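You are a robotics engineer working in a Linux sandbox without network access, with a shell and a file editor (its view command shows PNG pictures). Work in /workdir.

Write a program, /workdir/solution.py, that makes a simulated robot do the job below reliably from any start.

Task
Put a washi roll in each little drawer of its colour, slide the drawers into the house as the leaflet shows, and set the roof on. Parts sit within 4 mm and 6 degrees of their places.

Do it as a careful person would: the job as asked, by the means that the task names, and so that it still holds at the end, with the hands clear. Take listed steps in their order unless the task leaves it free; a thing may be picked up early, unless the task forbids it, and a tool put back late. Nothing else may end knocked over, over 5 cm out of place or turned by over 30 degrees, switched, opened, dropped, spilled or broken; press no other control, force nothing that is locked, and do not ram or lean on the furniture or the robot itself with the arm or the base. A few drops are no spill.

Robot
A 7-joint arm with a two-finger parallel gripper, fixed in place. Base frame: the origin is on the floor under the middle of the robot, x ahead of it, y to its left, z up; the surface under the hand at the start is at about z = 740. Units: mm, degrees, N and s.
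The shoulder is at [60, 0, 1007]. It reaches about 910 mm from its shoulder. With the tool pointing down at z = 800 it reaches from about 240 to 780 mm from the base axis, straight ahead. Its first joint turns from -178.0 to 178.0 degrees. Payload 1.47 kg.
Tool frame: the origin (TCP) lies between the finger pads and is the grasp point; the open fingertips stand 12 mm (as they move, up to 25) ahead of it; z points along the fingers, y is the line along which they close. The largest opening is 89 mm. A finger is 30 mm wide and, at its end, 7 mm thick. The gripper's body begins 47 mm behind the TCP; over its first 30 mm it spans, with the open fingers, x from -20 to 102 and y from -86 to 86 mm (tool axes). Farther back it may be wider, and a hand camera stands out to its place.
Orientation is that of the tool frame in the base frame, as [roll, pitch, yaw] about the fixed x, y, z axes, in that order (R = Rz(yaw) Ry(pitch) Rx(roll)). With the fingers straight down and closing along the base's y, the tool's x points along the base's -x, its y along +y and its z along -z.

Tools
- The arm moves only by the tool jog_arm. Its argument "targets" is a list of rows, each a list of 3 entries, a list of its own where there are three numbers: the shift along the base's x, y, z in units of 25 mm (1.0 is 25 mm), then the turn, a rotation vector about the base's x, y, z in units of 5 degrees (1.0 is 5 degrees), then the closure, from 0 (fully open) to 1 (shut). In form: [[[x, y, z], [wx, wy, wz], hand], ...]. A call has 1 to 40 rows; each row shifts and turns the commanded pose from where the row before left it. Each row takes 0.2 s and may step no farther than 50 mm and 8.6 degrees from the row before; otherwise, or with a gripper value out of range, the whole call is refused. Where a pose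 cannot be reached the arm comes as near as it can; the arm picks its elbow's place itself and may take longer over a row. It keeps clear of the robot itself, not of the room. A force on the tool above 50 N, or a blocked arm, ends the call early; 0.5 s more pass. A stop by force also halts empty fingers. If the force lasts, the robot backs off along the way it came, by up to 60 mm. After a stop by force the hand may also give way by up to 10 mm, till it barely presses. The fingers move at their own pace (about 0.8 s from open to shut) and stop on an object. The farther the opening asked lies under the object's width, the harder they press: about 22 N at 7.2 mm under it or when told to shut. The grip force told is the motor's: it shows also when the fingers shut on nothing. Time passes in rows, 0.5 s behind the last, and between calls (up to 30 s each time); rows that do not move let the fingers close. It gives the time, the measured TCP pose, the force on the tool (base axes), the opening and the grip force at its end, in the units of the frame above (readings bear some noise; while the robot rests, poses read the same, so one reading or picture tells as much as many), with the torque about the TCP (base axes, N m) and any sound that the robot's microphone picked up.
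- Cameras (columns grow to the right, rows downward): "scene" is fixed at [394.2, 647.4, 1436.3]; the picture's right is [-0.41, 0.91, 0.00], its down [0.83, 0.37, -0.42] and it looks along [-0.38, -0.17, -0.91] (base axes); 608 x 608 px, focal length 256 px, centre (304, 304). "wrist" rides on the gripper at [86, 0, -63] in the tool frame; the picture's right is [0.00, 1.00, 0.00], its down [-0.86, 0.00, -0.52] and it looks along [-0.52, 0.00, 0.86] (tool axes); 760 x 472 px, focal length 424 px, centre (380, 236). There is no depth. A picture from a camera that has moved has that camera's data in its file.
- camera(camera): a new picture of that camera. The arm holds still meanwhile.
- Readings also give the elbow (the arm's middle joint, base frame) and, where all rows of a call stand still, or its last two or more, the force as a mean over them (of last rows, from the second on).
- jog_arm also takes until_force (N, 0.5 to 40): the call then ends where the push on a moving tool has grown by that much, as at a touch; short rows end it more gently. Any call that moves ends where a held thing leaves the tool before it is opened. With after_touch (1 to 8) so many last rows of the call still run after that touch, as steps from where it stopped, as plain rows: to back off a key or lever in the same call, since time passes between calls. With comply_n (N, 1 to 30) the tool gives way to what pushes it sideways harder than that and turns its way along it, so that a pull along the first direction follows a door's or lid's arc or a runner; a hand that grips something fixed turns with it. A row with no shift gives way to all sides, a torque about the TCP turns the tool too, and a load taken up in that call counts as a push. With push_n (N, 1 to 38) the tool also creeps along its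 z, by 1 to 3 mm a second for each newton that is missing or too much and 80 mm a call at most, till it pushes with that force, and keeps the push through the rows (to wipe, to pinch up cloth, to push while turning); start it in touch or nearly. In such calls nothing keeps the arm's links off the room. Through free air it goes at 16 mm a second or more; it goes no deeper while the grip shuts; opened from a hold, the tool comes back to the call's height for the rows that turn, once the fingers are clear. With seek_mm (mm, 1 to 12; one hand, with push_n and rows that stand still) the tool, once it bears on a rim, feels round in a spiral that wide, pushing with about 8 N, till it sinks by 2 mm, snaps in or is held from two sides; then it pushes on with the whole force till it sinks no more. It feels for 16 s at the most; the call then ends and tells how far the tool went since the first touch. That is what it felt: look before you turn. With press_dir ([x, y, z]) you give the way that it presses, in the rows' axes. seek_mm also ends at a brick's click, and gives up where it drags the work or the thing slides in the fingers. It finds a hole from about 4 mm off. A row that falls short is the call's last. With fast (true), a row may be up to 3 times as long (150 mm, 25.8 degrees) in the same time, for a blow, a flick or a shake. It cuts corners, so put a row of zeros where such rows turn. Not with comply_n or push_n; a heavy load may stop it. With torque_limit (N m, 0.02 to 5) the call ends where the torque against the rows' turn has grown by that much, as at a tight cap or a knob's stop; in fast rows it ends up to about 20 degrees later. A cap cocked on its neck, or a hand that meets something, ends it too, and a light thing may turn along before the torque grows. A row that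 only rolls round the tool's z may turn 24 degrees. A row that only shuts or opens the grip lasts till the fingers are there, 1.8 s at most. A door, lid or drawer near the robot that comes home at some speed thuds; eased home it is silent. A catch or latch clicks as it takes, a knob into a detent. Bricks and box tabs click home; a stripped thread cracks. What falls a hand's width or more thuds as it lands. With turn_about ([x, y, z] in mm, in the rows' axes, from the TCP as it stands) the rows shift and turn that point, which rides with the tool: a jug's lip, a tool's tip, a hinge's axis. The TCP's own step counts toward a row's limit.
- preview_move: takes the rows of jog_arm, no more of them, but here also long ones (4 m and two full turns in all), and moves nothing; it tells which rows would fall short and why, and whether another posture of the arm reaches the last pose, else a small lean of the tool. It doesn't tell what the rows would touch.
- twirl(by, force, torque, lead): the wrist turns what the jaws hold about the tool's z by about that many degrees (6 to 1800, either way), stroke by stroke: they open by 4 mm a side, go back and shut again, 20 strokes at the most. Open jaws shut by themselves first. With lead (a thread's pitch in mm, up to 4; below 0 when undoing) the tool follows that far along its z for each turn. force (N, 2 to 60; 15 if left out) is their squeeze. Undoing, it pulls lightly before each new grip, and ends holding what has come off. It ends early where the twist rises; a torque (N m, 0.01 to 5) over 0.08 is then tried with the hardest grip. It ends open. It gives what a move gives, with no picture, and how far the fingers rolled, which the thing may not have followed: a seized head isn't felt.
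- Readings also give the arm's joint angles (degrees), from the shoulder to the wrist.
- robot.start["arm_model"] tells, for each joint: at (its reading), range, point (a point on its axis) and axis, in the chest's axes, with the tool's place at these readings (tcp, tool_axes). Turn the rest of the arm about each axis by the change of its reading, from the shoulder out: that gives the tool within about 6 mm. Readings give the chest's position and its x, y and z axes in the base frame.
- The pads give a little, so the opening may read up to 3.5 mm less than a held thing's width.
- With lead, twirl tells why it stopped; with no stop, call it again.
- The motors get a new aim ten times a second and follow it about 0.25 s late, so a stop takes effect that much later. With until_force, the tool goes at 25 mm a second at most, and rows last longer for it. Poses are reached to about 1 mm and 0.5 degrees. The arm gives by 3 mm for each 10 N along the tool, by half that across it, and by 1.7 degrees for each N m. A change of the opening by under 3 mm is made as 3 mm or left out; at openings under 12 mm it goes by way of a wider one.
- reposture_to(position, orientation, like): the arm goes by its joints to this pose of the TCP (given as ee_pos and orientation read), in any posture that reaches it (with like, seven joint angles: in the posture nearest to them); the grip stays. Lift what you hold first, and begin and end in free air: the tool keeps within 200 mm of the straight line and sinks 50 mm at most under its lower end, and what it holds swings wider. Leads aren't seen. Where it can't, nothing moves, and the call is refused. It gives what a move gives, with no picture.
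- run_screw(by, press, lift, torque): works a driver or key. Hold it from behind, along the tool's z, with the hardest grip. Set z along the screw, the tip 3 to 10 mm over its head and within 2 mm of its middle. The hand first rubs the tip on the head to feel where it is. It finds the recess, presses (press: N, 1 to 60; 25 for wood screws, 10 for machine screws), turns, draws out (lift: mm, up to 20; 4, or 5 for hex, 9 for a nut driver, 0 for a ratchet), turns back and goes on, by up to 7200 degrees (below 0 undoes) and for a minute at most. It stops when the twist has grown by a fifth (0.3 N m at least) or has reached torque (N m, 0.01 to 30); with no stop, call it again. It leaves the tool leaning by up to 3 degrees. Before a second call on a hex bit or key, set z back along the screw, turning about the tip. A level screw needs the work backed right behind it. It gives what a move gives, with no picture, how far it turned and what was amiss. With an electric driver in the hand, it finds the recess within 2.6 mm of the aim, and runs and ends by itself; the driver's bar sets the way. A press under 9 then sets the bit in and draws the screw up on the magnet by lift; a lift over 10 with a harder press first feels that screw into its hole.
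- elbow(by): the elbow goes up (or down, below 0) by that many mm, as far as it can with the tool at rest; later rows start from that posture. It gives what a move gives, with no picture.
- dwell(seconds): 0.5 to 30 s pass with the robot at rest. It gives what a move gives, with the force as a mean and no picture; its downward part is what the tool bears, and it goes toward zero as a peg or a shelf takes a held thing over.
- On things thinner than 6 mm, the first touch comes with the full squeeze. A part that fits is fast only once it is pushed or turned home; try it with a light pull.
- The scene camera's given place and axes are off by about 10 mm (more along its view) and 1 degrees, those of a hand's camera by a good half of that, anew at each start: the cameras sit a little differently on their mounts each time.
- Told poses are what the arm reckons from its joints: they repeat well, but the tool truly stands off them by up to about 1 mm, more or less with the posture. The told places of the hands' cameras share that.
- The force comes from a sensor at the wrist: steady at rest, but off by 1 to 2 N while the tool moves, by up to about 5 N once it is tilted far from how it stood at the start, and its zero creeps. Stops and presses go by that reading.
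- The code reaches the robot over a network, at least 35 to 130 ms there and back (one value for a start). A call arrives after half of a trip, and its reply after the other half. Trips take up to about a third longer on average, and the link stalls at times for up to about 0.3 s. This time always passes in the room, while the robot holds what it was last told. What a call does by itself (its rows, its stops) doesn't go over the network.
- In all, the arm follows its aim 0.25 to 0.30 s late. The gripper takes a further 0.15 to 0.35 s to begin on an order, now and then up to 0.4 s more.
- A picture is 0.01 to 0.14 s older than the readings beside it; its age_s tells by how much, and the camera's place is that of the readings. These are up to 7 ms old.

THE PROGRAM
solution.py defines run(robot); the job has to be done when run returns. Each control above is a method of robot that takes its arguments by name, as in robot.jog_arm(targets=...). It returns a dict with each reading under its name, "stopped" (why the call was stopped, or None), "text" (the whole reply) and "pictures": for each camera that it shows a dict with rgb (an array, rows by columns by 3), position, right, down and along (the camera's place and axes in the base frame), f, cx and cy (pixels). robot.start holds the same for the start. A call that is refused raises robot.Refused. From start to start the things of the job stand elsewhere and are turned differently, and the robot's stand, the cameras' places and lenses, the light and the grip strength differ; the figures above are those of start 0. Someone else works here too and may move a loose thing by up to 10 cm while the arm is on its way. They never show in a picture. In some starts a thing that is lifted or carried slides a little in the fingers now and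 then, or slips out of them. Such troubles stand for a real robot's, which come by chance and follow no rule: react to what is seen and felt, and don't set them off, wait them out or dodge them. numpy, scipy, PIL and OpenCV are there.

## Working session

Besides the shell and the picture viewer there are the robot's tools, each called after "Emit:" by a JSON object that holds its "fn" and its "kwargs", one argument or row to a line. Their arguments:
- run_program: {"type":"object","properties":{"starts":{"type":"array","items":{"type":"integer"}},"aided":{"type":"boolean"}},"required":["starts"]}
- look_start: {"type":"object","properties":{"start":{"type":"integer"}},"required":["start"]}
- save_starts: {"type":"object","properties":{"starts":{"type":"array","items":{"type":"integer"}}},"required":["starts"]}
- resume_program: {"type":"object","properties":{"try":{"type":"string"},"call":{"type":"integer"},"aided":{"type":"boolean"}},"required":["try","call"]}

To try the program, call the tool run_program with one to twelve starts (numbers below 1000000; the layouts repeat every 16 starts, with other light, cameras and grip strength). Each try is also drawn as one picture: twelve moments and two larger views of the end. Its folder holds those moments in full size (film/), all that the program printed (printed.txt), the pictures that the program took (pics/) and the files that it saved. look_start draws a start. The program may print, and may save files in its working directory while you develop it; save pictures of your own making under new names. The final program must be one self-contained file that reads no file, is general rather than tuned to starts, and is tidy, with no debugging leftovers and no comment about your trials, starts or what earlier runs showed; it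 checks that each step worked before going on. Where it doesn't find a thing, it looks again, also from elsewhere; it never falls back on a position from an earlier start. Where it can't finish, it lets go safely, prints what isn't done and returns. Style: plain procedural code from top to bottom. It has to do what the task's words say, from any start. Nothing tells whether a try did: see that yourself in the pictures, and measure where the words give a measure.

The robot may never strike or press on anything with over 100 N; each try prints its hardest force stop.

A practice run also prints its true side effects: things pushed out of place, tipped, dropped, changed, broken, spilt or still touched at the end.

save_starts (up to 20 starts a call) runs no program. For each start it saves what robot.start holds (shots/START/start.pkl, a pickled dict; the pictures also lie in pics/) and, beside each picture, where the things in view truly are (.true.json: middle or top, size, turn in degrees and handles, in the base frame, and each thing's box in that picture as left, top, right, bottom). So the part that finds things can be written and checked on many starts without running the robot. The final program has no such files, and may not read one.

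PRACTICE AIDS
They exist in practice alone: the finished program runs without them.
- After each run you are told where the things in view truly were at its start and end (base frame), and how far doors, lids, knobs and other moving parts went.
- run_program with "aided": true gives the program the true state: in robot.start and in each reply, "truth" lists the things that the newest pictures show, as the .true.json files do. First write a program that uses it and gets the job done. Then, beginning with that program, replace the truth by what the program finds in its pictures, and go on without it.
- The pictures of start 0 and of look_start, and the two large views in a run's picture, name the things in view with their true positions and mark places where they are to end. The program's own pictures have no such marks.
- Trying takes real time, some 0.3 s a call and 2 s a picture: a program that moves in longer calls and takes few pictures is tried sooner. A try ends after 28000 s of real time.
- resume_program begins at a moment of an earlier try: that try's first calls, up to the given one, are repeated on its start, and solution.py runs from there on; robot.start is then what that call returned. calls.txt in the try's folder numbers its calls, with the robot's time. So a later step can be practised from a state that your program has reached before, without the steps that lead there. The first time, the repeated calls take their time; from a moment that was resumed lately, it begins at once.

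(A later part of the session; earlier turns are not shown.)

```bash
cd /workdir/dev; cat p3_find.py
```

```text
# ---------------------------------------------------------------- finding the parts

SEARCH = {"roll": (3, [0]), "drawer": (4, range(0, 180, 12)), "roof": (6, range(0, 180, 8)),
          "house": (7, range(0, 180, 9)), "leaflet": (16, range(-130, -49, 5))}
SPREAD = {"roll": (3, 3, 2, 8, 8, 0.01), "drawer": (3, 3, 2, 4, 4, 5), "roof": (4, 4, 2, 2, 2, 4),
          "house": (4, 4, 0.6, 0.1, 0.1, 3)}
UNCALIBRATED = (15, 15, 15, 1.5, 1.5, 5)


def coloured(view, colour):
    """A mask of the pixels that have this colour."""
    red, blue = (view["log"][..., k] - view["log"][..., 1] for k in (0, 2))
    if colour == "teal":
        return red < -0.35
    if colour == "yellow":
        return (blue < -0.45) & (red < 0.5)
    if colour == "pink":
        return (red + blue > 0.2) & (red < 0.7)
    if colour == "red":
        return red > 0.7
    return (blue > -0.2) & (np.abs(red) < 0.12) & (view["rgb"][..., 2] > 140)


def boxes_but(things, *left_out):
    return np.concatenate([NO_BOXES] + [boxes_of(t) for t in things
                                        if t["pose"] is not None and all(t is not other for other in left_out)])


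def outline_scores(view, thing, places, yaws, margin):
    """How well the thing's outline stands out when it is set upright at each place and yaw."""
    rows = EDGES[thing["kind"], thing["colour"]]
    rows = rows[rows[:, 4].any(1)][::2]
    outward = rows[:, 2] + rows[:, 3] - 0.5 * rows[:, 1]
    outward *= margin / norm(outward, axis=1, keepdims=True)
    scores = []
    for yaw in yaws:
        spin = turn(yaw * Z)
        points, face, beyond, out = (at(spin, v) for v in (rows[:, 0], rows[:, 2], rows[:, 3], outward))
        eye = view["pose"][:3, 3] - places
        outline = (eye @ face.T > (points * face).sum(1)) & (eye @ beyond.T < (points * beyond).sum(1))
        which, row = np.nonzero(outline)
        inside, outside = (pixels(view, places[which] + points[row] + k * out[row]) for k in (-1, 1))
        shown = in_picture(view, inside) & in_picture(view, outside)
        contrast = ((sample(view["log"], inside) - sample(view["log"], outside)) * rows[row, 4]).sum(1)
        scores.append(np.bincount(which, shown * np.clip(contrast / 0.22 - 0.15, 0, 1), len(places))
                      / np.bincount(which, shown + 0.25, len(places)).clip(1))
    return np.array(scores)


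def places_to_try(view, thing, others, step):
    """Places on the table where the picture has the thing's colour and no known thing hides it."""
    eye, level = view["pose"][:3, 3], TABLE + (0 if thing["kind"] in ("house", "leaflet") else 5)
    span = np.arange(-560, 561, step)
    places = np.array(np.meshgrid(eye[0] + span, eye[1] + span, level)).reshape(3, -1).T
    places = places[np.abs(norm(places[:, :2] - SHOULDER[:2], axis=1) - 550) < 400]
    probes = places + {"roll": 12, "drawer": 15, "roof": 35, "house": 95, "leaflet": 20}[thing["kind"]] * Z
    mask = coloured(view, thing["colour"]).astype(np.float32)
    width, share = {"roll": (25, 0.02), "drawer": (15, 0.3), "leaflet": (41, 0.05)}.get(thing["kind"], (21, 0.8))
    keep = sample(cv2.blur(mask, (width, width)), pixels(view, probes)) > share
    if thing["kind"] == "roll":
        ring = probes[:, None] + circle(12, 0)[::4]
        keep = sample(mask, pixels(view, ring)).mean(1) > 0.45
    return places[keep][in_sight(view, probes[keep], others)]


def best_fit(view, thing, others, spread=None):
    """A fit from the thing's pose and, where that fits poorly, from leaning poses near it."""
    spread = spread or SPREAD[thing["kind"]]
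    if spread == UNCALIBRATED:
        return fit(view, thing, others, spread, (24, 20, 16, 12, 9, 7, 5, 3, 2))
    best = fit(view, thing, others, spread)
    lean = {"roll": 18, "drawer": 10}.get(thing["kind"])
    if lean and best["support"] < 0.85 and best["shown"] > 0.3:
        top = shift(2 * MIDDLE[thing["kind"]])
        upright = shift(at(best["pose"], top[:3, 3])) @ turn(yaw_of(best["pose"]) * Z)
        for axis in (X, Y, -X, -Y):
            trial = fit(view, dict(thing, pose=upright @ turn(lean * axis) @ inv(top)), others, spread)
            best = trial if trial["support"] > best["support"] + 0.03 else best
    return best


def search(view, thing, others, spread=None):
    """The best place for such a thing in the picture, or None."""
    step, yaws = SEARCH[thing["kind"]]
    yaws = np.array(yaws) + (bearing(view["pose"][:3, 3]) if thing["kind"] == "leaflet" else 0)
    places = places_to_try(view, thing, others, step)
    if len(places) == 0:
        return None
    scores = outline_scores(view, thing, places, yaws, 0.8 * step)
    for _ in range(6 if thing["kind"] == "house" else 3):
        yaw, place = np.unravel_index(scores.argmax(), scores.shape)
        if scores[yaw, place] < 0.3:
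            return None
        near = places[place] + np.array(list(itertools.product(range(-3, 4), range(-3, 4), [0]))) * step / 3
        finer = yaws[yaw] + np.ptp(yaws) / len(yaws) * np.linspace(-1, 1, 7)
        k, n = np.unravel_index(outline_scores(view, thing, near, finer, 0.45 * step).argmax(), (7, 49))
        found = max((best_fit(view, dict(thing, pose=shift(near[n]) @ turn((finer[k] + end) * Z)), others, spread)
                     for end in ((0, 180) if thing["kind"] == "house" else (0,))), key=lambda t: t["support"])
        if found["support"] > 0.65 and found["shown"] > (0.35 if thing["kind"] == "leaflet" else 0.5):
            return found
        scores[:, norm(places - places[place], axis=1) < 5 * step] = 0
    return None


def knob_contrast(view, pose, others):
    """How much a knob stands out at this end of a drawer, or None if its place is hidden."""
    spots = [at(pose, [[x + dx, y, 13] for dx in (-3, -1, 1, 3) for y in (-34, -32, -30)]) for x in (0, -13, 13)]
    if not in_sight(view, spots[0], np.concatenate([pose @ BOXES["drawer"][:1], others])).all():
        return None
    knob, left, right = (sample(view["rgb"], pixels(view, points)) for points in spots)
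    wooden = np.mean((knob[:, 0] > 1.08 * knob[:, 1]) & (knob[:, 1] > 1.1 * knob[:, 2]) & (knob[:, 1] < 2 * knob[:, 2]))
    return wooden * min(norm(knob - side.mean(0), axis=1).mean() for side in (left, right))


def face_knob_forward(view, drawer, others):
    """Weighs up which end has the knob, and turns the drawer's pose round if it is the other."""
    weight = (150 / norm(middle(drawer) - view["pose"][:3, 3])) ** 2
    for sign, end in ((1, np.eye(4)), (-1, turn(180 * Z))):
        contrast = knob_contrast(view, drawer["pose"] @ end, others)
        if contrast is not None:
            drawer["knob"] += sign * weight * (min(contrast, 40) - 14)
    if drawer["knob"] < 0:
        drawer["pose"], drawer["knob"] = drawer["pose"] @ turn(180 * Z), -drawer["knob"]


def still_there(view, thing, others):
    """Whether the thing's colour shows where it was last seen."""
    kind = thing["kind"]
    probes = at(thing["pose"], circle({"roll": 12.5}.get(kind, 16), {"house": 95}.get(kind, 2 * MIDDLE[kind][2])))
    probes = probes[in_sight(view, probes, others)]
    return len(probes) < 16 or sample(coloured(view, thing["colour"]).astype(np.float32), pixels(view, probes)).mean() > 0.7


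def follow(things):
    """Moves the things that are held or lie in others along with what bears them."""
    for thing in things:
        if thing["parent"] is not None:
            thing["pose"] = None if thing["parent"]["pose"] is None else thing["parent"]["pose"] @ thing["seat"]


def borne_by(things, bearer):
    direct = [thing for thing in things if thing["parent"] is bearer]
    return direct + [thing for one in direct for thing in borne_by(things, one)]


def attach(thing, parent, pose):
    thing.update(pose=pose, parent=parent, seat=None if parent is None else inv(parent["pose"]) @ pose)


def lose(thing, things):
    thing.update(last=thing["pose"], pose=None, parent=None, seen=False)
    follow(things)


def missing(things, kind, colour):
    return [t for t in things if (t["kind"], t["colour"]) == (kind, colour) and t["pose"] is None and t["parent"] is None]


def colour_at(view, points):
    """The colour that most of these points have in the picture, or None."""
    shares = [sample(coloured(view, colour).astype(np.float32), pixels(view, points)).mean() for colour in COLOURS]
    return COLOURS[np.argmax(shares)] if max(shares) > 0.5 else None


def look_into(view, drawer, things, others):
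    """Checks whether a roll lies flat in the drawer, going by its white core."""
    walls, known = np.concatenate([drawer["pose"] @ WALLS, others]), borne_by(things, drawer)
    if not in_sight(view, at(drawer["pose"], circle(11, 17)), walls).all():
        return
    cores = (fit(view, dict(drawer, kind="core", pose=drawer["pose"] @ shift(x, y, 2)), walls, (3, 3, 0.7, 2, 2, 0.01))
             for x in (0, -3, 3) for y in (0, -3.5, 3.5, -7, 7))
    core = next((core for core in cores if core["support"] > 0.6), None)
    if core:
        for roll in known or missing(things, "roll", colour_at(view, at(core["pose"], circle(12.7, 15))))[:1]:
            attach(roll, drawer, core["pose"])
            roll["seen"] = True
    elif known and norm(middle(drawer) - view["pose"][:3, 3]) < 230:
        lose(known[0], things)


def check_thing(view, thing, things):
    """Measures a thing anew if the picture shows it well, or counts it as lost if it is gone."""
    others = boxes_but(things, thing, *[t for t in borne_by(things, thing) if t["kind"] == "roll"])
    agreed, shown = support(view, thing, others)
    distance = norm(middle(thing) - view["pose"][:3, 3])
    if shown < 0.3 or distance > 600:
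        return
    if agreed > 0.6 and (shown < 0.5 or distance > 1.4 * thing["distance"]):
        thing["seen"] = True
        return
    fitted = best_fit(view, thing, others)
    if fitted["support"] > 0.62 and fitted["shown"] > 0.3:
        thing.update(pose=fitted["pose"], seen=True, distance=distance)
        follow(things)
    elif not still_there(view, thing, others) or (shown > 0.6 and distance < 250):
        lose(thing, things)


def seek_missing(view, things, kind, colour):
    """Searches the picture for the things of this sort whose places aren't known."""
    while wanted := missing(things, kind, colour):
        found = search(view, wanted[0], boxes_but(things))
        if found is None or any(t["pose"] is not None and norm(middle(t) - middle(found)) < 22 for t in things):
            return
        thing = min(wanted, key=lambda t: 1e3 if t["last"] is None else norm(t["last"][:3, 3] - middle(found)))
        if kind == "drawer" and thing["last"] is not None and thing["last"][:3, 1] @ found["pose"][:3, 1] < 0:
            found["pose"] = found["pose"] @ turn(180 * Z)
        thing.update(pose=found["pose"], seen=True, knob=0.0, distance=norm(middle(found) - view["pose"][:3, 3]))
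        follow(things)


def update_things(view, things):
    """Checks all loose things that the picture should show, and looks for those that are missing."""
    for thing in things[1:]:
        thing["seen"] = False
        if thing["parent"] is None and thing["pose"] is not None:
            check_thing(view, thing, things)
    for kind, colour in dict.fromkeys((t["kind"], t["colour"]) for t in things[1:]):
        seek_missing(view, things, kind, colour)
    for drawer in [t for t in things if t["kind"] == "drawer" and t["seen"]]:
        others = boxes_but(things, drawer, *borne_by(things, drawer))
        face_knob_forward(view, drawer, others)
        if borne_by(things, drawer) or any(missing(things, "roll", colour) for colour in COLOURS):
            look_into(view, drawer, things, others)
    follow(things)


def read_pattern(view, leaflet):
    """The drawers' colours in the leaflet's picture of the finished house, by row from the bottom
    and by column from the left, or None if they don't come out as three of each colour."""
    cells = list(itertools.product(range(3), range(3)))
    patches = at(leaflet["pose"] @ SHEET,
                 [[[-64.5 + 29.5 * column + dx, 40.5 + 14.7 * row - 5.6 * column - 0.19 * dx + dy, 0]
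                   for dx in (-10, -8, -6, 6, 8, 10) for dy in (-3, 0, 3)] for row, column in cells])
    shades = np.median(sample(view["log"], pixels(view, patches)), axis=1)
    keys = (shades - shades.mean(0)) @ np.transpose([TINT[colour] for colour in COLOURS])
    clear = keys.max(1).min() > 0.1 and in_sight(view, patches.reshape(-1, 3), NO_BOXES).all()
    if clear and list(np.bincount(keys.argmax(1))) == [3, 3, 3]:
        return {cell: COLOURS[k] for cell, k in zip(cells, keys.argmax(1))}
    return None


def list_things():
    names = [("leaflet", "cream"), ("house", "cream"), ("roof", "red")]
    names += [(kind, colour) for kind in ("drawer", "roll") for colour in COLOURS for _ in range(3)]
    return [{"kind": kind, "colour": colour, "pose": None, "last": None, "parent": None, "seat": None,
             "seen": False, "distance": np.inf, "knob": 0.0, "picks": 0} for kind, colour in names]
```

```bash
cd /workdir/dev; cat p4_move.py p5_look.py
```

```text
# ---------------------------------------------------------------- moving the arm

CRUISE = 905.0
WIDEST = 88.8
DOWN = turn(180 * X)
LENS = np.array([86.4, 0.0, -62.6])
SIGHT = np.array([-0.518, 0.0, 0.856])
TABLE_TOP = box(-1500, 1500, -1500, 1500, 600, TABLE)[None]
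PALM = [box(-22, 22, -52, 52, -75, -47), box(-37, 37, -52, 52, -140, -75), box(-55, -25, -20, 20, -125, -75),
        box(68, 104, -18, 18, -90, -45), box(30, 85, -10, 10, -135, -85), box(-50, 50, -62, 62, -300, -140)]


def tips_ahead(opening):
    """How far the fingertips stand ahead of the TCP; they swing forward as they close."""
    return np.sqrt(55 ** 2 - (opening / 2 - 9) ** 2) - 29.8


def finger_boxes(opening):
    tip, pad = tips_ahead(opening), opening / 2
    finger = [box(-15, 15, pad, pad + 7.7, tip - 18, tip), box(-15, 15, pad, pad + 13.5, tip - 45, tip - 18),
              box(-15, 15, pad, pad + 28, tip - 60, tip - 45), box(-15, 15, 0, pad + 42, -70, tip - 60)]
    return np.array(finger + [turn(180 * Z) @ part for part in finger])


def hand_boxes(opening):
    return np.concatenate([PALM, finger_boxes(opening)])


def gap(these, those):
    """The room between two sets of boxes, up to 50 mm; below zero they overlap."""
    apart = these[:, None, :3, 3] - those[None, :, :3, 3]
    sizes = [norm(boxes[:, :3, :3], axis=(1, 2)) for boxes in (these, those)]
    i, j = np.nonzero(norm(apart, axis=2) < sizes[0][:, None] + sizes[1] + 50)
    a, b = these[i, :3, :3].swapaxes(1, 2), those[j, :3, :3].swapaxes(1, 2)
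    axes = np.concatenate([a, b, np.cross(a[:, :, None], b[:, None]).reshape(-1, 9, 3)], axis=1)
    axes /= norm(axes, axis=2, keepdims=True) + 1e-9
    extent = np.abs(axes @ np.concatenate([a, b], axis=1).swapaxes(1, 2)).sum(2)
    return (np.abs((axes * apart[i, j][:, None]).sum(2)) - extent).max(1).min(initial=50)


def room(rig, pose, opening, *left_out):
    """The room that the hand, with what it holds, has from all other things at this pose."""
    held = borne_by(rig["things"], rig["hand"])
    load = inv(rig["hand"]["pose"]) @ boxes_but(held)
    return gap(pose @ np.concatenate([hand_boxes(opening), load]),
               np.concatenate([TABLE_TOP, boxes_but(rig["things"], *held, *left_out)]))


def reach_left(pose):
    """How much farther from the shoulder the wrist could be."""
    along = pose[:3, 2]
    flange = pose[:3, 3] - 247 * along - SHOULDER
    across = flange - (flange @ along) * along
    return 632 - norm(flange - 76 * across / norm(across))


def require(condition, trouble):
    if not condition:
        raise RuntimeError(trouble)


def name_of(thing):
    return thing["kind"] if thing["colour"] not in COLOURS else f"{thing['colour']} {thing['kind']}"


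def load_of(rig):
    return next((thing for thing in rig["things"] if thing["parent"] is rig["hand"]), None)


def note(rig, reply):
    """Takes in the robot's readings."""
    pose = shift(reply["ee_pos"])
    pose[:3, :3] = Rotation.from_euler("xyz", reply["orientation"], degrees=True).as_matrix()
    rig["reply"], rig["hand"]["pose"] = reply, pose
    follow(rig["things"])
    load = load_of(rig)
    if load and (reply["opening"] < rig["width"] - 5.5 or "left the tool" in str(reply["stopped"])):
        lose(load, rig["things"])
        require(False, f"the {name_of(load)} slipped out of the fingers")


def rows_through(rig, poses):
    return [[list((b - a)[:3, 3] / 25), list(turn_of(b @ inv(a)) / 5), rig["closure"]]
            for a, b in zip([rig["hand"]["pose"]] + poses, poses)]


def straight(start, goal, step):
    spin = turn_of(inv(start) @ goal)
    count = int(max(norm((goal - start)[:3, 3]) / step, 5 * norm(spin) / step)) + 1
    return [shift(u * (goal - start)[:3, 3]) @ start @ turn(u * spin) for u in np.arange(1, count + 1) / count]


def pass_through(rig, poses, **limits):
    """Runs through the poses and comes to rest; false if the arm was stopped or fell short."""
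    for first in range(0, len(poses), 38):
        part = poses[first:first + 38]
        note(rig, rig["robot"].jog_arm(targets=rows_through(rig, part + part[-1:] * 2), **limits))
        if rig["reply"]["stopped"] or norm((rig["hand"]["pose"] - part[-1])[:3, 3]) > 6:
            return False
    return True


def glide(rig, *goals, step=20, **limits):
    """Moves on straight lines from goal to goal."""
    starts = (rig["hand"]["pose"],) + goals
    return pass_through(rig, [pose for a, b in zip(starts, goals) for pose in straight(a, b, step)], **limits)


def settle(rig, goal, point):
    """Brings the tool onto a pose so exactly that this point of the tool is where it should be."""
    for _ in range(4):
        glide(rig, goal, step=3)
        error = inv(rig["hand"]["pose"]) @ goal
        if norm(at(error, point) - point) < 0.3 and norm(turn_of(error)) < 0.5:
            break


def set_fingers(rig, opening):
    closure = 1 - float(np.clip(opening / WIDEST, 0, 1))
    if closure != rig["closure"]:
        rig["closure"] = closure
        pass_through(rig, [rig["hand"]["pose"]] * 3)


def arm_coordinates(pose):
    """Radius, bearing and height of the tool, the roll of the wrist, and the tool's tilt in its own axes."""
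    level = Rotation.from_matrix((pose @ DOWN)[:3, :3]).as_quat()
    yaw = np.degrees(2 * np.arctan2(level[2], level[3]))
    place = pose[:3, 3]
    return np.r_[radius(place), bearing(place), place[2], wrap(bearing(place) - yaw),
                 turn_of(DOWN @ turn(-yaw * Z) @ pose)[:2]]


def arm_pose(coordinates):
    """The pose at these coordinates, drawn in as far as it is out of reach."""
    r, angle, z, roll = coordinates[:4]
    pose = shift(polar(r, angle, z)) @ pointing_down(angle - roll) @ turn(np.r_[coordinates[4:], 0])
    while reach_left(pose) < 0 and r > 300:
        r -= 2
        pose[:3, 3] = polar(r, angle, z)
    return pose


def sweep(start, corners, step):
    """Closely spaced poses from the start along a line of arm coordinates."""
    poses = [start]
    for a, b in zip(corners, corners[1:]):
        change = b - a
        length = max(norm([change[0], np.radians(change[1]) * max(a[0], b[0]), change[2]]),
                     4 * (abs(change[1] - change[3]) + norm(change[4:])))
        for u in np.linspace(0, 1, int(np.ceil(length / step - 0.01)) + 1)[1:]:
            poses += straight(poses[-1], arm_pose(a + u * change), 42)
    return poses[1:] or [start]


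def over_table(rig, point, margin):
    return cv2.pointPolygonTest(rig["table"], (float(point[0]), float(point[1])), True) > margin


def detours(rig, start, end):
    """Ways past the house's corners that stay over the table, the shortest first."""
    corners = [corner for corner in at(rig["house"]["pose"], oblong(135, 105, 0)) if over_table(rig, corner, -15)]
    ways = [way for count in range(3) for way in itertools.permutations(corners, count)]
    return sorted(ways, key=lambda way: norm(np.diff([start, *way, end], axis=0)[:, :2], axis=1).sum())


def routes(rig, goal):
    """Ways to the goal, the best first. A load goes low and slowly, so that it falls softly if it
    slips. The tool is tilted little while it rolls, so that the wrist doesn't flip over."""
    here, load = rig["hand"]["pose"], load_of(rig)
    step = 22 if load else 34
    start, end = arm_coordinates(here), arm_coordinates(goal)
    start[3] += 360 * round((rig["reply"]["joint angles"][6] - start[3]) / 360)
    rolls = sorted((roll for roll in end[3] + np.array([-360, 0, 360]) if abs(roll) < 192),
                   key=lambda roll: abs(roll - start[3]) + 20 * max(abs(roll) - 172, 0))
    if abs(rolls[0] - start[3]) < 25 and (norm((goal - here)[:3, 3]) < 130 or min(start[2], end[2]) > CRUISE):
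        yield sweep(here, [start, np.r_[end[:3], rolls[0], end[4:]]], step)
    plans = [(CRUISE, (), r) for r in (None, 500, 420, 580)]
    if load and rig["house"]["pose"] is not None and (load is rig["roof"] or rig["roof"]["pose"] is not None):
        plans[:0] = [(TABLE + clear + start[2] - load["pose"][2, 3], way, None)
                     for clear in (42, 58) for way in detours(rig, here[:3, 3], goal[:3, 3])]
    for (height, way, r), end[3] in itertools.product(plans, rolls):
        legs = []
        for low in (start, end):
            high = np.r_[low[:2], height if load and height < CRUISE else max(low[2], height), low[3:]]
            upright = np.r_[r or low[0], high[1:4], low[4:] * min(1, 16 / (norm(low[4:]) + 1e-9))]
            clear_of_mast = [np.r_[r, min(low[1], 95), high[2], np.clip(low[3], -150, 60), upright[4:]]] if r else []
            legs.append([low, high, upright] + clear_of_mast)
        between = [np.r_[radius(corner), bearing(corner), (legs[0][-1] * (1 - u) + legs[1][-1] * u)[2:]]
                   for corner, u in zip(way, np.linspace(0, 1, len(way) + 2)[1:])]
        yield sweep(here, legs[0] + between + legs[1][::-1], step)


def travel(rig, *goals):
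    """Goes to the first of the goals to which there is a way that is clear of all known things and
    that the arm can follow. Gives that goal's number, or None."""
    opening = rig["reply"]["opening"]
    for number, goal in enumerate(goals):
        if reach_left(goal) < 0 or room(rig, goal, opening) < 2:
            continue
        margin = min(8, room(rig, rig["hand"]["pose"], opening) - 1, room(rig, goal, opening) - 1)
        clear = (poses for poses in routes(rig, goal) if all(room(rig, pose, opening) > margin for pose in poses))
        for poses in clear:
            outline = poses[::-(len(poses) // 40 + 1)][::-1]
            if "every row" in rig["robot"].preview_move(targets=rows_through(rig, outline))["text"]:
                require(pass_through(rig, poses), "the arm was stopped on its way")
                return number
    return None


def aimed_at(target, yaw, pitch, distance):
    """The tool's pose from which the camera sees the target in the middle of its picture."""
    return shift(target) @ pointing_down(yaw, pitch) @ shift(-LENS - distance * SIGHT)


# ---------------------------------------------------------------- looking round

def take_view(rig):
    fingers = rig["hand"]["pose"] @ finger_boxes(rig["reply"]["opening"] + (3.5 if rig["reply"]["grasp_force"] > 5 else 0))
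    return make_view(rig["robot"].camera(camera="wrist")["pictures"]["wrist"], rig["mount"], fingers)


def look(rig):
    view = take_view(rig)
    update_things(view, rig["things"])
    return view


def overview(rig, angles, pitches, r=530):
    """Takes the camera high over the table to each bearing, and there to each pitch."""
    for k, angle in enumerate(dict.fromkeys(np.clip(angles, -110, 108))):
        for pitch in pitches[::(-1) ** k]:
            if travel(rig, aimed_at(polar(r, angle, 1160), angle, pitch, 0)) is not None:
                yield angle


def read_leaflet(rig):
    """Looks for the leaflet, faces it and reads which colour goes where."""
    leaflet = rig["leaflet"]
    for _ in overview(rig, bearing(middle(rig["house"])) + np.array([10, 40, -20, 70, -50]), (70,)):
        found = search(take_view(rig), leaflet, NO_BOXES, UNCALIBRATED)
        for r in (530, 470) if found else ():
            place = polar(r, bearing(middle(found)), 1160)
            ahead = middle(found) - place
            pitch = np.degrees(np.arctan2(norm(ahead[:2]), -ahead[2])) + 26
            if travel(rig, aimed_at(place, bearing(place), pitch, 0)) is not None:
                view = take_view(rig)
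                faced = search(view, leaflet, NO_BOXES, UNCALIBRATED)
                pattern = faced and faced["shown"] > 0.6 and read_pattern(view, faced)
                if pattern:
                    leaflet["pose"] = faced["pose"]
                    return pattern
    return None


def find_house(rig):
    start = bearing(rig["hand"]["pose"][:3, 3])
    for _ in overview(rig, start + np.array([0, 35, 70, -35, -70, -105, 105]), (22, 45)):
        found = search(take_view(rig), rig["house"], NO_BOXES, UNCALIBRATED)
        if found:
            rig["house"]["pose"] = found["pose"]
            return True
    return False


def calibrate(rig):
    """Finds how the camera sits on its mount, and which side of the house is its front, from
    pictures of the house taken from all round."""
    house, views = rig["house"], []
    centre = middle(house)
    for roll, first_pitch in ((150, -15), (90, 20), (30, -15), (-30, 30), (-90, -15), (-150, 10)):
        poses = [aimed_at(centre, bearing(centre) - roll, pitch, 240) for pitch in range(first_pitch, 45, 10)]
        if travel(rig, *poses) is not None:
            views.append(take_view(rig))
    if len(views) < 4:
        return False
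    guesses = [shift(*centre[:2], TABLE) @ turn((yaw_of(house["pose"]) + end) * Z) for end in (0, 180)]
    mount, pose, agreed = max((fit_mount(views, dict(house, pose=guess), rig["mount"]) for guess in guesses),
                              key=lambda result: np.mean(result[2]))
    if min(agreed) < 0.5 or np.mean(agreed) < 0.72:
        return False
    rig["mount"], rig["middle"] = mount, bearing(centre)
    house.update(pose=pose, distance=240)
    return True


def survey(rig, wanted):
    """Looks over the table, from ever new places, till all these things are found."""
    for r, offset in ((530, 0), (440, 17), (600, -12)):
        for _ in overview(rig, rig["middle"] + offset + np.array([-38, 0, 35, 70]), (45, 15), r):
            look(rig)
            if all(thing["pose"] is not None for thing in wanted):
                return True
    return False


def look_at(rig, place, distance):
    """Checks the things round a place from this far off."""
    poses = [aimed_at(place, bearing(place) + roll, pitch, distance) for roll in (0, 60, -60, 120) for pitch in (30, 20, 40, 10)]
    if travel(rig, *poses) is not None:
        look(rig)


def find(rig, thing):
    """Makes sure that the thing's place is known: looks round where it last was, then everywhere."""
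    for distance in (330, 250, 430):
        if thing["pose"] is None and thing["last"] is not None:
            look_at(rig, np.r_[thing["last"][:2, 3], TABLE], distance)
    require(thing["pose"] is not None or survey(rig, [thing]), f"the {name_of(thing)} can't be found")


def learn_the_table(rig):
    """Finds the house, reads the leaflet, calibrates the camera and finds all the parts.
    The places where parts lie flat, and those between them, are kept for setting things aside."""
    things = rig["things"]
    if "middle" not in rig:
        require(find_house(rig), "the house can't be found")
        rig["pattern"] = rig["pattern"] or read_leaflet(rig)
        require(rig["pattern"], "the leaflet can't be read")
        require(calibrate(rig), "the pictures of the house don't agree")
    require(survey(rig, things), "not all the parts can be found")
    flat = [t for t in things[3:] if lean_of(t["pose"]) < 6]
    rig["places"] = [(a["pose"] + b["pose"])[:3, 3] / 2 for a, b in itertools.combinations_with_replacement(flat, 2)
                     if a["kind"] == b["kind"]]
    rig["table"] = cv2.convexHull(np.float32([t["pose"][:2, 3] for t in things]))
```

```bash
cd /workdir/dev; cat p6_hand.py
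```

```text
# ---------------------------------------------------------------- taking things and putting them down

HOVER = 65.0
MOST_PICKS = 12
HELD = {"roll": (1.5, 1.5, 1.5, 4, 4, 0.01), "drawer": (0.5, 0.5, 0.5, 1, 0.5, 0.5), "roof": (1.5, 1, 1.5, 1, 2, 1)}


def grasp_at(point, yaw, pitch, width, cost=0.0, slide=0.0, askew=0.0):
    """A grasp, with the fingertips' edge through the point of the thing: the tool's pose in the
    thing's frame, and the thing's in the tool's once the fingers have squared it up."""
    tool, square = (shift(point) @ pointing_down(yaw, pitch) @ turn(a * X) @ shift(slide, 0, -tips_ahead(width))
                    for a in (askew, 0))
    return {"tool": tool, "seat": inv(square), "width": width, "cost": cost + abs(pitch) / 8 + abs(askew) / 2,
            "span": width / np.cos(np.radians(askew)) + abs(askew) / 2}


ROLL_GRASPS = [grasp_at(7.5 * Z, yaw, pitch, 30, slide=slide) for yaw in range(0, 360, 15)
               for pitch, slide in ((0, 0), (12, 0), (-12, 0), (24, 5), (-24, -5), (34, 8))]
FRONT_GRASPS = [grasp_at((0, -22, 8), -90, pitch, 42, cost) for pitch, cost in ((-15, -4), (-8, -1.5), (0, 0))]
DRAWER_GRASPS = [grasp_at((x, y, 7 + abs(pitch) / 5), yaw + end, pitch, width, cost)
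                 for x, y, yaw, width, cost in ((0, 0, 90, 42, 0), (0, -18, 90, 42, 1), (0, 18, 90, 42, 1),
                                                (-22.5, 0, 0, 50, 4), (22.5, 0, 0, 50, 4))
                 for end in (0, 180) for pitch in (0, 12, -12, 24)]
ROOF_GRASPS = [grasp_at(22 * Z, yaw, pitch, 57.2, askew=askew) for yaw in (0, 180)
               for pitch in (0, 10, -10, 20, -20, 30) for askew in (0, 5, -5, 10, -10, 15, -15)]
GRASPS = {"roll": ROLL_GRASPS, "drawer": DRAWER_GRASPS, "roof": ROOF_GRASPS}


def awkwardness(rig, tool, opening, *left_out):
    """How ill the hand would stand at this pose and above it; infinite if it can't."""
    reach = min(reach_left(tool), reach_left(raised(tool, HOVER)))
    lean = lean_of(tool @ DOWN)
    if reach < 2 or lean > 42:
        return np.inf
    free = gap(tool @ hand_boxes(opening), boxes_but(rig["things"], *left_out))
    if free < 2 or gap(tool @ hand_boxes(opening), TABLE_TOP) < 1.5:
        return np.inf
    roll = abs(arm_coordinates(tool)[3])
    return max(8 - free, 0) + lean / 10 + roll / 90 + max(roll - 150, 0) / 10 + max(15 - reach, 0) / 5


def easiest(rig, tools, opening, *left_out):
    ranked = sorted((awkwardness(rig, tool, opening, *left_out), k) for k, tool in enumerate(tools))
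    return [tools[k] for ill, k in ranked if ill < np.inf]


def with_contents(rig, thing):
    return [thing] + borne_by(rig["things"], thing)


def rank_grasps(rig, thing, grasps, serves, *left_out):
    """The grasps that the hand has room for and that serve the purpose, the best first."""
    ranked, left_out = [], with_contents(rig, thing) + list(left_out)
    for grasp in grasps:
        ill, opening = min((awkwardness(rig, thing["pose"] @ grasp["tool"], grasp["span"] + spare, *left_out) + cost,
                            grasp["span"] + spare) for spare, cost in ((14, 0), (7, 2)))
        if ill < np.inf:
            ranked.append(dict(grasp, cost=grasp["cost"] + ill, opening=opening))
    return list(itertools.islice((g for g in sorted(ranked, key=lambda g: g["cost"]) if serves(g["seat"])), 8))


def has_moved(thing, pose, by):
    return (thing["pose"] is None or norm(middle(thing) - middle(dict(thing, pose=pose))) > by
            or norm(turn_of(inv(pose) @ thing["pose"])) > 2 * by)


def let_go(rig, thing):
    """Opens the fingers a little and counts the thing as loose where it is."""
    attach(thing, None, thing["pose"])
    thing["distance"] = np.inf
    set_fingers(rig, rig["width"] + 8)


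def check_hold(rig, thing):
    """Takes a picture and measures in it how the held thing sits in the fingers.
    A drawer gives in the grip, so its model is narrowed to the opening."""
    view, spread = take_view(rig), np.array(HELD[thing["kind"]])
    squeezed = thing["kind"] == "drawer" and rig["width"] == 42
    squeeze = np.diag([min(rig["reply"]["opening"] - 0.2, 42) / 42 if squeezed else 1, 1, 1, 1])
    model = dict(thing, pose=thing["pose"] @ squeeze)
    held = fit(view, model, NO_BOXES, spread)
    if held["support"] < 0.75:
        slid = fit(view, model, NO_BOXES, 6 * spread, (24, 18, 12, 9, 7, 5, 3, 2, 1.5))
        held = slid if slid["support"] > held["support"] + 0.05 else held
    require(held["support"] > 0.5, f"the {name_of(thing)} doesn't sit right in the fingers")
    attach(thing, rig["hand"], held["pose"] @ inv(squeeze))
    follow(rig["things"])
    update_things(view, rig["things"])
    return view


def pick(rig, thing, grasps, serves):
    """Takes the thing and lifts it, checking on the way down that it still lies there."""
    thing["picks"] += 1
    contents = len(with_contents(rig, thing))
    ranked = rank_grasps(rig, thing, grasps, serves)
    number = travel(rig, *[raised(thing["pose"] @ grasp["tool"], HOVER) for grasp in ranked])
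    require(number is not None, f"the {name_of(thing)} can't be taken as it lies")
    grasp = ranked[number]
    set_fingers(rig, grasp["opening"])
    for height in (HOVER if thing["kind"] == "roof" else 30, 0):
        planned = thing["pose"]
        look(rig)
        require(thing["seen"] and not has_moved(thing, planned, 8), f"the {name_of(thing)} isn't where it was")
        require(len(with_contents(rig, thing)) == contents, f"the {name_of(thing)} doesn't hold what it should")
        tool = thing["pose"] @ grasp["tool"]
        require(awkwardness(rig, tool, grasp["opening"] - 2, *with_contents(rig, thing)) < np.inf, "something is in the way")
        require(glide(rig, raised(tool, height), step=10, until_force=6), "the fingers met something")
    rig["width"] = grasp["width"]
    set_fingers(rig, grasp["width"] - 8)
    require(abs(rig["reply"]["opening"] - grasp["width"] + 1) < 4, f"the fingers missed the {name_of(thing)}")
    attach(thing, rig["hand"], rig["hand"]["pose"] @ (grasp["seat"] if thing["kind"] == "roof" else
                                                     inv(rig["hand"]["pose"]) @ thing["pose"]))
    glide(rig, raised(rig["hand"]["pose"], 38), step=12)
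    check_hold(rig, thing)


def loose(rig, kind):
    return [thing for thing in rig["things"] if thing["kind"] == kind and thing["parent"] is None]


def forecourt(rig):
    """The space in front of the house that the hand needs to bring the drawers in."""
    return rig["house"]["pose"] @ box(-100, 100, -125, HOUSE_FACE, 0, HOUSE_TOP)[None]


def free_places(rig, thing):
    """Poses on the table, the nearest first, where the thing would stand free and handy."""
    taken = np.concatenate([boxes_but(rig["things"], *with_contents(rig, thing)), forecourt(rig)])
    places = sorted(rig["places"], key=lambda place: norm(place - thing["pose"][:3, 3]) + abs(radius(place) - 500))
    poses = (shift(place) @ turn((bearing(place) + yaw) * Z) for place in places for yaw in (0, 45, 135, 180))
    return list(itertools.islice((pose for pose in poses if gap(boxes_of(thing, pose), taken) > 24 and (
        thing["kind"] != "drawer" or awkwardness(rig, pose @ FRONT_GRASPS[0]["tool"], 56, *with_contents(rig, thing)) < 5)), 16))


def put_down(rig, thing):
    """Sets the held thing on a free place or, if none can be reached, straight down."""
    opening = rig["width"] + 8
    find(rig, rig["house"])
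    for _ in range(3):
        tools = easiest(rig, [pose @ inv(thing["seat"]) for pose in free_places(rig, thing)], opening, *with_contents(rig, thing))
        number = travel(rig, *[raised(tool, 40) for tool in tools])
        if number is None:
            break
        look(rig)
        if room(rig, raised(tools[number], 10), opening) > 0:
            break
    glide(rig, raised(rig["hand"]["pose"], TABLE - thing["pose"][2, 3]), step=8, until_force=3)
    let_go(rig, thing)
    glide(rig, raised(rig["hand"]["pose"], 50))
    look(rig)
    if not thing["seen"] and thing["pose"] is not None:
        lose(thing, rig["things"])


def make_room(rig, wanted, blockers=()):
    """Moves one thing to a free place: a blocker, or else a wanted thing or a neighbour of one."""
    apart = [(min(gap(boxes_of(thing), boxes_of(one)) for one in wanted), thing) for kind in GRASPS for thing in loose(rig, kind)]
    near = [thing for room_left, thing in sorted(apart, key=lambda pair: pair[0]) if room_left < 45]
    for thing in sorted(list(blockers) + near, key=lambda t: t["picks"] // 2):
        places = free_places(rig, thing)

        def serves(seat):
            return easiest(rig, [pose @ inv(seat) for pose in places], 60, *with_contents(rig, thing))

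        if thing["picks"] < MOST_PICKS and rank_grasps(rig, thing, GRASPS[thing["kind"]], serves):
            pick(rig, thing, GRASPS[thing["kind"]], serves)
            thing["picks"] += 1
            put_down(rig, thing)
            return
    require(False, f"there is no way to get at the {name_of(wanted[0])}")
```

```bash
cd /workdir/dev; cat p7_job.py; cat dbg.py
```

```text
# ---------------------------------------------------------------- rolls into drawers

def drop_poses(rig, drawer, seat):
    """Tool poses that hold a roll over the drawer's middle, with the fingers just above its rim."""
    height = 24 - at(inv(seat), oblong(15, 24, tips_ahead(30)))[:, 2].min()
    poses = [raised(drawer["pose"] @ shift(0, 0, 2) @ turn(yaw * Z) @ inv(seat), height - 2) for yaw in range(0, 360, 20)]
    return easiest(rig, poses, 38, drawer, *borne_by(rig["things"], rig["hand"]))


def nearest_turn(rig, tools):
    return min(tools, key=lambda tool: norm(turn_of(inv(rig["hand"]["pose"]) @ tool)))


def fill(rig, drawer, roll):
    """Puts the roll into the drawer."""
    pick(rig, roll, ROLL_GRASPS, lambda seat: drop_poses(rig, drawer, seat))
    for _ in range(4):
        find(rig, drawer)
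        planned = drawer["pose"]
        require(travel(rig, *[raised(tool, 40) for tool in drop_poses(rig, drawer, roll["seat"])]) is not None,
                f"the {name_of(drawer)} can't be reached with its roll")
        check_hold(rig, roll)
        if drawer["seen"] and not has_moved(drawer, planned, 8) and (tools := drop_poses(rig, drawer, roll["seat"])):
            break
    else:
        require(False, f"the {name_of(drawer)} doesn't show where it should")
    require(glide(rig, nearest_turn(rig, tools), step=10, until_force=6), "the roll met something above its drawer")
    let_go(rig, roll)
    attach(roll, drawer, drawer["pose"] @ shift(0, 0, 2))
    glide(rig, raised(rig["hand"]["pose"], 50))
    look(rig)
    if not roll["seen"] and roll["parent"] is drawer:
        lose(roll, rig["things"])
    require(roll["seen"], f"the {name_of(roll)} doesn't show in its drawer")


def empty_drawers(rig):
    return [thing for thing in rig["things"] if thing["kind"] == "drawer"
            and not any(roll["colour"] == thing["colour"] for roll in borne_by(rig["things"], thing))]


def fill_next(rig):
    """Fills the drawer that has the shortest way from a roll of its colour."""
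    pairs = [(drawer, roll) for drawer in empty_drawers(rig) for roll in loose(rig, "roll")
             if roll["colour"] == drawer["colour"] and not borne_by(rig["things"], drawer)]
    require(pairs, "a roll lies in a drawer of another colour")
    pairs.sort(key=lambda pair: norm(middle(pair[0]) - middle(pair[1])) + 100 * pair[1]["picks"])
    for drawer, roll in pairs:
        if rank_grasps(rig, roll, ROLL_GRASPS, lambda seat: drop_poses(rig, drawer, seat)):
            fill(rig, drawer, roll)
            return
    drawer, roll = pairs[0]
    make_room(rig, [drawer if rank_grasps(rig, roll, ROLL_GRASPS, lambda seat: True) else roll])


# ---------------------------------------------------------------- drawers into the house

ENTRY = ((-4, 2.0, 8), (1.2, 2.0, 8), (2.2, 0.7, 8), (4, 0.8, 7), (9, 0.7, 0))
FLUSH = 2.2


def sill_of(rig, cell):
    """The frame at the middle of a cell's sill, with y into the house."""
    return rig["house"]["pose"] @ shift((cell[1] - 1) * CELL_PITCH[0], HOUSE_FACE, CELL_FLOOR + cell[0] * CELL_PITCH[1])


def entering(depth, play=0.6, tilt=0.0):
    """A drawer's pose in a sill's frame: one of its upper far corners is this deep inside and this
    far from ceiling and wall, and the drawer is tilted so that this corner leads."""
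    return shift(21.6 - play, depth, 23.2 - play) @ turn(0.6 * tilt * Z) @ turn(-tilt * X) @ shift(-21, -25, -22)


def can_enter(rig, drawer, cell, seat):
    """Whether there is reach and room to bring the drawer into the cell when it is held so."""
    left_out = with_contents(rig, drawer)
    others = boxes_but(rig["things"], *left_out, *with_contents(rig, rig["house"]))
    poses = [sill_of(rig, cell) @ entering(*stage) for stage in (ENTRY[0], (-10,), (22,))]
    return all(awkwardness(rig, pose @ inv(seat), 50, *left_out) < np.inf and gap(boxes_of(drawer, pose), others) > 4
               for pose in poses)


def measure_house(rig, view):
    """Fits the house to a picture that shows a part of it; false if it doesn't fit."""
    house = rig["house"]
    if house["pose"] is None:
        return False
    fitted = max((fit(view, house, boxes_but(rig["things"], house), SPREAD["house"], (*wide, 7, 5, 3, 2, 1.5))
                  for wide in ((), (16, 12, 9))), key=lambda t: t["support"])
    if fitted["support"] > 0.55:
        house["pose"] = fitted["pose"]
        follow(rig["things"])
    return fitted["support"] > 0.55


def house_stands(rig, within):
    """Takes a picture; false if it doesn't show the house within so many mm of where it was."""
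    house, planned, load = rig["house"], rig["house"]["pose"], load_of(rig)
    rig["view"] = check_hold(rig, load) if load else look(rig)
    if measure_house(rig, rig["view"]):
        return not has_moved(house, planned, within)
    if house["pose"] is not None:
        lose(house, rig["things"])
    return False


def advance(rig, cell, tools, step):
    """Moves the held drawer on; false if it pushes the house away instead of going in."""
    sill = sill_of(rig, cell)
    glide(rig, *tools, step=step)
    return measure_house(rig, take_view(rig)) and (inv(sill) @ sill_of(rig, cell))[1, 3] < 3.5


def slide_in(rig, drawer, cell):
    """Brings the drawer half way into the cell, a corner first, and lets it go there."""
    house = rig["house"]

    def tool_for(*stage):
        return sill_of(rig, cell) @ entering(*stage) @ inv(drawer["seat"])

    pick(rig, drawer, FRONT_GRASPS, lambda seat: can_enter(rig, drawer, cell, seat))
    for _ in range(6):
        find(rig, house)
        require(can_enter(rig, drawer, cell, drawer["seat"])
                and travel(rig, *[raised(tool_for(depth), 50) for depth in (-25, -10)]) is not None,
                "the house can't be reached with the drawer")
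        if not house_stands(rig, 6):
            continue
        glide(rig, tool_for(-10, *ENTRY[0][1:]), step=10)
        if not house_stands(rig, 4):
            continue
        settle(rig, tool_for(*ENTRY[0]), at(drawer["seat"], [21, 25, 22]))
        rig["begun"] = drawer, cell
        depth = max(d for d in range(22, 29) if d == 22 or gap(tool_for(d) @ hand_boxes(50), boxes_of(house)) > 2.5)
        if advance(rig, cell, [tool_for(*stage) for stage in ENTRY[1:]], 1.2) and advance(rig, cell, [tool_for(depth)], 3):
            let_go(rig, drawer)
            attach(drawer, house, drawer["pose"])
            glide(rig, shift(-38 * house["pose"][:3, 1]) @ rig["hand"]["pose"], step=10)
            return
        glide(rig, tool_for(-14), step=4)
        rig["begun"] = None
    require(False, f"the {name_of(drawer)} doesn't go into its cell")


def stands_out(rig, cell):
    """How far the cell's drawer stands out in the last picture, going by the lower edge of its
    front, or None if it doesn't show."""
    view, depths = rig["view"], np.arange(-3, 40, 0.5)
    strips = [[[[x, -out, side * z] for x in (-18, -15, -12, -9, 9, 12, 15, 18) for z in (0.7, 1.5, 2.5)]
               for out in depths] for side in (1, -1)]
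    mask = coloured(view, rig["pattern"][cell]).astype(np.float32)
    above, below = sample(mask, pixels(view, at(sill_of(rig, cell), strips))).mean(2)
    return depths[np.argmax(above - below)] if max(above - below) > 0.55 else None


def face_cell(rig, cell, distance=210):
    """Takes a picture of the cell from in front and above, and measures the house in it."""
    house = rig["house"]
    for _ in range(3):
        find(rig, house)
        front = at(sill_of(rig, cell), [0, -5, 5])
        poses = [aimed_at(front, yaw_of(house["pose"]) - 90 + aside, pitch, distance)
                 for aside in (0, 20, -20) for pitch in (-12, -6, 0, 6, 12)]
        require(travel(rig, *poses) is not None, "the house's front can't be looked at")
        if house_stands(rig, 25):
            return
    require(False, "the house doesn't show where it should")


def push_home(rig, drawer, cell):
    """Pushes the drawer by its knob, with shut fingers, till a picture shows it flush."""
    house = rig["house"]
    for _ in range(4):
        face_cell(rig, cell)
        out = stands_out(rig, cell)
        if out is None:
            rig["begun"] = None
            if drawer["parent"] is house:
                lose(drawer, rig["things"])
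        require(out is not None, f"the {name_of(drawer)} isn't in its cell")
        attach(drawer, house, sill_of(rig, cell) @ shift(0, 25 - out, 0))
        if out < FLUSH:
            rig["begun"], rig["cells"][cell] = None, drawer
            return
        start, end = (sill_of(rig, cell) @ shift(0, -11 - y, 6) @ pointing_down(-90) @ shift(15, 0, -tips_ahead(0))
                      for y in (out + 6, 0.5))
        set_fingers(rig, 0)
        require(travel(rig, raised(start, 25)) is not None, "there is no room to push the drawer")
        if glide(rig, start, step=10, until_force=6):
            glide(rig, end, step=4, until_force=8)
        attach(drawer, house, sill_of(rig, cell) @ shift(0, 25, 0))
        glide(rig, shift(-12 * house["pose"][:3, 1]) @ rig["hand"]["pose"])
    require(False, f"the {name_of(drawer)} doesn't go home")


def stow_next(rig):
    """Slides a drawer into the lowest row that has an open cell, the nearest drawer first."""
    open_cells = [cell for cell in sorted(rig["pattern"]) if cell not in rig["cells"]]
    pairs = [(drawer, cell) for cell in open_cells if cell[0] == open_cells[0][0]
             for drawer in loose(rig, "drawer") if drawer["colour"] == rig["pattern"][cell]]
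    pairs.sort(key=lambda pair: norm(middle(pair[0]) - forecourt(rig)[0, :3, 3]) + 100 * pair[0]["picks"])
    for drawer, cell in pairs:
        if rank_grasps(rig, drawer, FRONT_GRASPS, lambda seat: can_enter(rig, drawer, cell, seat)):
            slide_in(rig, drawer, cell)
            return
    blockers = [thing for thing in loose(rig, "drawer") + [rig["roof"]] if gap(boxes_of(thing), forecourt(rig)) < 0]
    make_room(rig, [drawer for drawer, _ in pairs], blockers)


def check_cells(rig):
    """Looks whether all drawers are still flush; one that isn't counts as only begun."""
    face_cell(rig, (1, 1), 250)
    for cell in rig["cells"]:
        out = stands_out(rig, cell)
        if out is None or out > FLUSH + 1:
            rig["begun"] = rig["cells"].pop(cell), cell
            require(False, f"the {name_of(rig['begun'][0])} doesn't show flush in its cell")


# ---------------------------------------------------------------- the roof

def roof_poses(rig, seat):
    poses = [rig["house"]["pose"] @ shift(0, 0, HOUSE_TOP) @ turn(yaw * Z) @ inv(seat) for yaw in (0, 180)]
    return easiest(rig, poses, 66, *with_contents(rig, rig["roof"]))


def set_roof(rig):
    """Sets the roof on. It hides what is under it, so the house is measured from beside it."""
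    roof, house = rig["roof"], rig["house"]
    if not rank_grasps(rig, roof, ROOF_GRASPS, lambda seat: roof_poses(rig, seat)):
        make_room(rig, [roof])
        return
    pick(rig, roof, ROOF_GRASPS, lambda seat: roof_poses(rig, seat))
    for _ in range(4):
        find(rig, house)
        beside = [shift(side * house["pose"][:3, 1] + 30 * Z) @ tool
                  for side in (-115, 115, -85, 85) for tool in roof_poses(rig, roof["seat"])]
        require(travel(rig, *beside) is not None, "the house can't be reached with the roof")
        if house_stands(rig, 10) and roof_poses(rig, roof["seat"]):
            break
    else:
        require(False, "the house doesn't show beside the roof")
    goal = nearest_turn(rig, roof_poses(rig, roof["seat"]))
    glide(rig, raised(goal, 25), step=15)
    planned = roof["seat"]
    check_hold(rig, roof)
    goal = goal @ planned @ inv(roof["seat"])
    settle(rig, raised(goal, 12), roof["seat"][:3, 3])
    touched = not glide(rig, raised(goal, -7), step=2, until_force=4)
    require(touched and (rig["hand"]["pose"] - goal)[2, 3] < 2.5, "the roof doesn't come to sit on the house")
    let_go(rig, roof)
    glide(rig, raised(rig["hand"]["pose"], 70))
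    face_cell(rig, (2, 1), 270)
    require(roof["seen"], "the roof doesn't show on the house")
    seat = inv(house["pose"]) @ roof["pose"]
    require(norm(seat[:3, 3] - (HOUSE_TOP - 1.5) * Z) < 4 and lean_of(seat) < 3 and abs(wrap(2 * yaw_of(seat))) < 8,
            "the roof doesn't sit true")
    attach(roof, house, roof["pose"])


# ---------------------------------------------------------------- the job

def recover(rig):
    """Takes the hand up out of the way, and sets down what it holds."""
    if load_of(rig) is None and rig["reply"]["grasp_force"] > 5 and rig["reply"]["opening"] > 5:
        set_fingers(rig, rig["reply"]["opening"] + 9)
    if rig["hand"]["pose"][2, 3] < CRUISE:
        glide(rig, raised(rig["hand"]["pose"], 15 if load_of(rig) else 50), step=12)
    if load_of(rig):
        put_down(rig, load_of(rig))


def take_next_step(rig):
    """Does the one thing that is due as matters stand."""
    lost = [thing for thing in rig["things"] if thing["pose"] is None and thing["parent"] is None]
    if "table" not in rig:
        learn_the_table(rig)
    elif rig["begun"]:
        push_home(rig, *rig["begun"])
    elif lost:
        find(rig, lost[0])
    elif empty_drawers(rig):
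        look_at(rig, middle(rig["house"]), 330)
        if all(thing["pose"] is not None for thing in rig["things"]):
            fill_next(rig)
    elif len(rig["cells"]) < 9:
        stow_next(rig)
    else:
        check_cells(rig)
        if rig["roof"]["pose"] is not None:
            set_roof(rig)


def run(robot):
    things = list_things()
    rig = {"robot": robot, "things": things, "leaflet": things[0], "house": things[1], "roof": things[2], "hand": {},
           "closure": 0.0, "mount": np.eye(4), "pattern": None, "cells": {}, "begun": None}
    note(rig, robot.start)
    troubles = []
    while len(troubles) < 30 and all(troubles.count(trouble) < 6 for trouble in troubles):
        try:
            recover(rig)
            while rig["roof"]["parent"] is not rig["house"]:
                take_next_step(rig)
            print("Done: the drawers are filled and in the house, and the roof is on.")
            return
        except (RuntimeError, robot.Refused) as trouble:
            print(f"Trouble: {trouble}.")
            troubles.append(str(trouble))
    with contextlib.suppress(RuntimeError, robot.Refused):
        recover(rig)
    print(f"Not done: {len(empty_drawers(rig))} drawers lack their rolls, {9 - len(rig['cells'])} aren't in the house,"
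          " and the roof isn't on.")


# ======== DEBUG
import pickle, sys, time
_n = [0]; _log = []
_take_view, _update, _note = take_view, update_things, note
_rig = {}
def take_view(rig):
    v = _take_view(rig)
    r = _rig["r"]; f = sys._getframe(1); names = []
    while f and f.f_code.co_name != "run" and len(names) < 4: names.append(f"{f.f_code.co_name}:{f.f_lineno}"); f = f.f_back
    p = dict(r["pictures"]["wrist"]); p["rgb"] = cv2.imencode(".png", p["rgb"])[1]
    ix = {id(t): k for k, t in enumerate(rig["things"])}
    snap = lambda: [dict(t, parent=None if t["parent"] is None else ix.get(id(t["parent"]), -1)) for t in rig["things"]]
    _log.append(dict(pic=p, tool=rig["hand"]["pose"], mount=rig["mount"], fingers=v["fingers"], where=names, truth=r.get("truth"), before=snap(),
                     clock=rig["reply"]["clock"], opening=rig["reply"]["opening"], force=rig["reply"]["force"], joints=rig["reply"]["joint angles"]))
    _rig["snap"] = snap
    return v
def update_things(view, things):
    _update(view, things); _log[-1]["after"] = _rig["snap"]()
_events = []
def note(rig, reply):
    _note(rig, reply)
    if reply.get("stopped") and not any(sys._getframe(k).f_code.co_name in ("set_roof", "put_down") for k in (2, 3)):
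        f = sys._getframe(2); names = []
        while f and len(names) < 4: names.append(f"{f.f_code.co_name}:{f.f_lineno}"); f = f.f_back
        print("STOP", len(_log), reply["stopped"][:70], reply["force"], names)
_require = require
def require(condition, trouble):
    if not condition: print(f"[{len(_log)}]", end=" ")
    _require(condition, trouble)
def _trace(name, text):
    f = globals()[name]
    def g(*a, **k):
        n = len(_log); r = f(*a, **k); t = text(r, *a)
        if t: open("trace.txt", "a").write(f"{n}-{len(_log)} {name} {t}\n")
        return r
    globals()[name] = g
_trace("fill", lambda r, rig, d, roll: f"{d['colour']} {roll['seat'][:3, 3].round(1)}")
_trace("slide_in", lambda r, rig, d, cell: f"{d['colour']} {cell}")
_trace("advance", lambda r, rig, *a: f"{r} {rig['house']['pose'][:3, 3].round(1)} {yaw_of(rig['house']['pose']):.1f} {rig['reply'].get('mean force')}")
_trace("house_stands", lambda r, rig, w: f"{r} {w} " + ("None" if rig['house']['pose'] is None else f"{rig['house']['pose'][:3, 3].round(1)} {yaw_of(rig['house']['pose']):.1f}"))
_trace("stands_out", lambda r, rig, cell: f"{cell} {r}")
_trace("put_down", lambda r, rig, t: name_of(t))
_trace("lose", lambda r, t, things: f"{name_of(t)} {t['last'] is not None and t['last'][:3, 3].round()}")
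_trace("set_roof", lambda r, rig: f"{rig['roof']['seat'] is not None and rig['roof']['seat'][:3, 3].round(1)}")
_run = run
class _Robot:
    def __init__(s, r): s.r = r; s.start = r.start
    def __getattr__(s, k): return getattr(s.r, k)
    def camera(s, **kw):
        _rig["r"] = s.r.camera(**kw); return _rig["r"]
    def preview_move(s, **kw):
        r = s.r.preview_move(**kw)
        if "every row" not in r["text"]:
            g = sys._getframe(1).f_locals
            if "goal" not in g: return r
            open("previews.txt", "a").write(f"{len(_log)} {arm_coordinates(g['rig']['hand']['pose']).round()} {g['rig']['reply']['joint angles']} -> {arm_coordinates(g['goal']).round()} n={len(kw['targets'])} {r['text'][:400]}\n")
        return r
def run(robot):
    t0 = time.time(); np.set_printoptions(suppress=True, linewidth=200)
    try: _run(_Robot(robot))
    finally:
        pickle.dump(_log, open("log.pkl", "wb")); print("pictures", len(_log), "clock", _log[-1]["clock"], "real", round(time.time() - t0))
```

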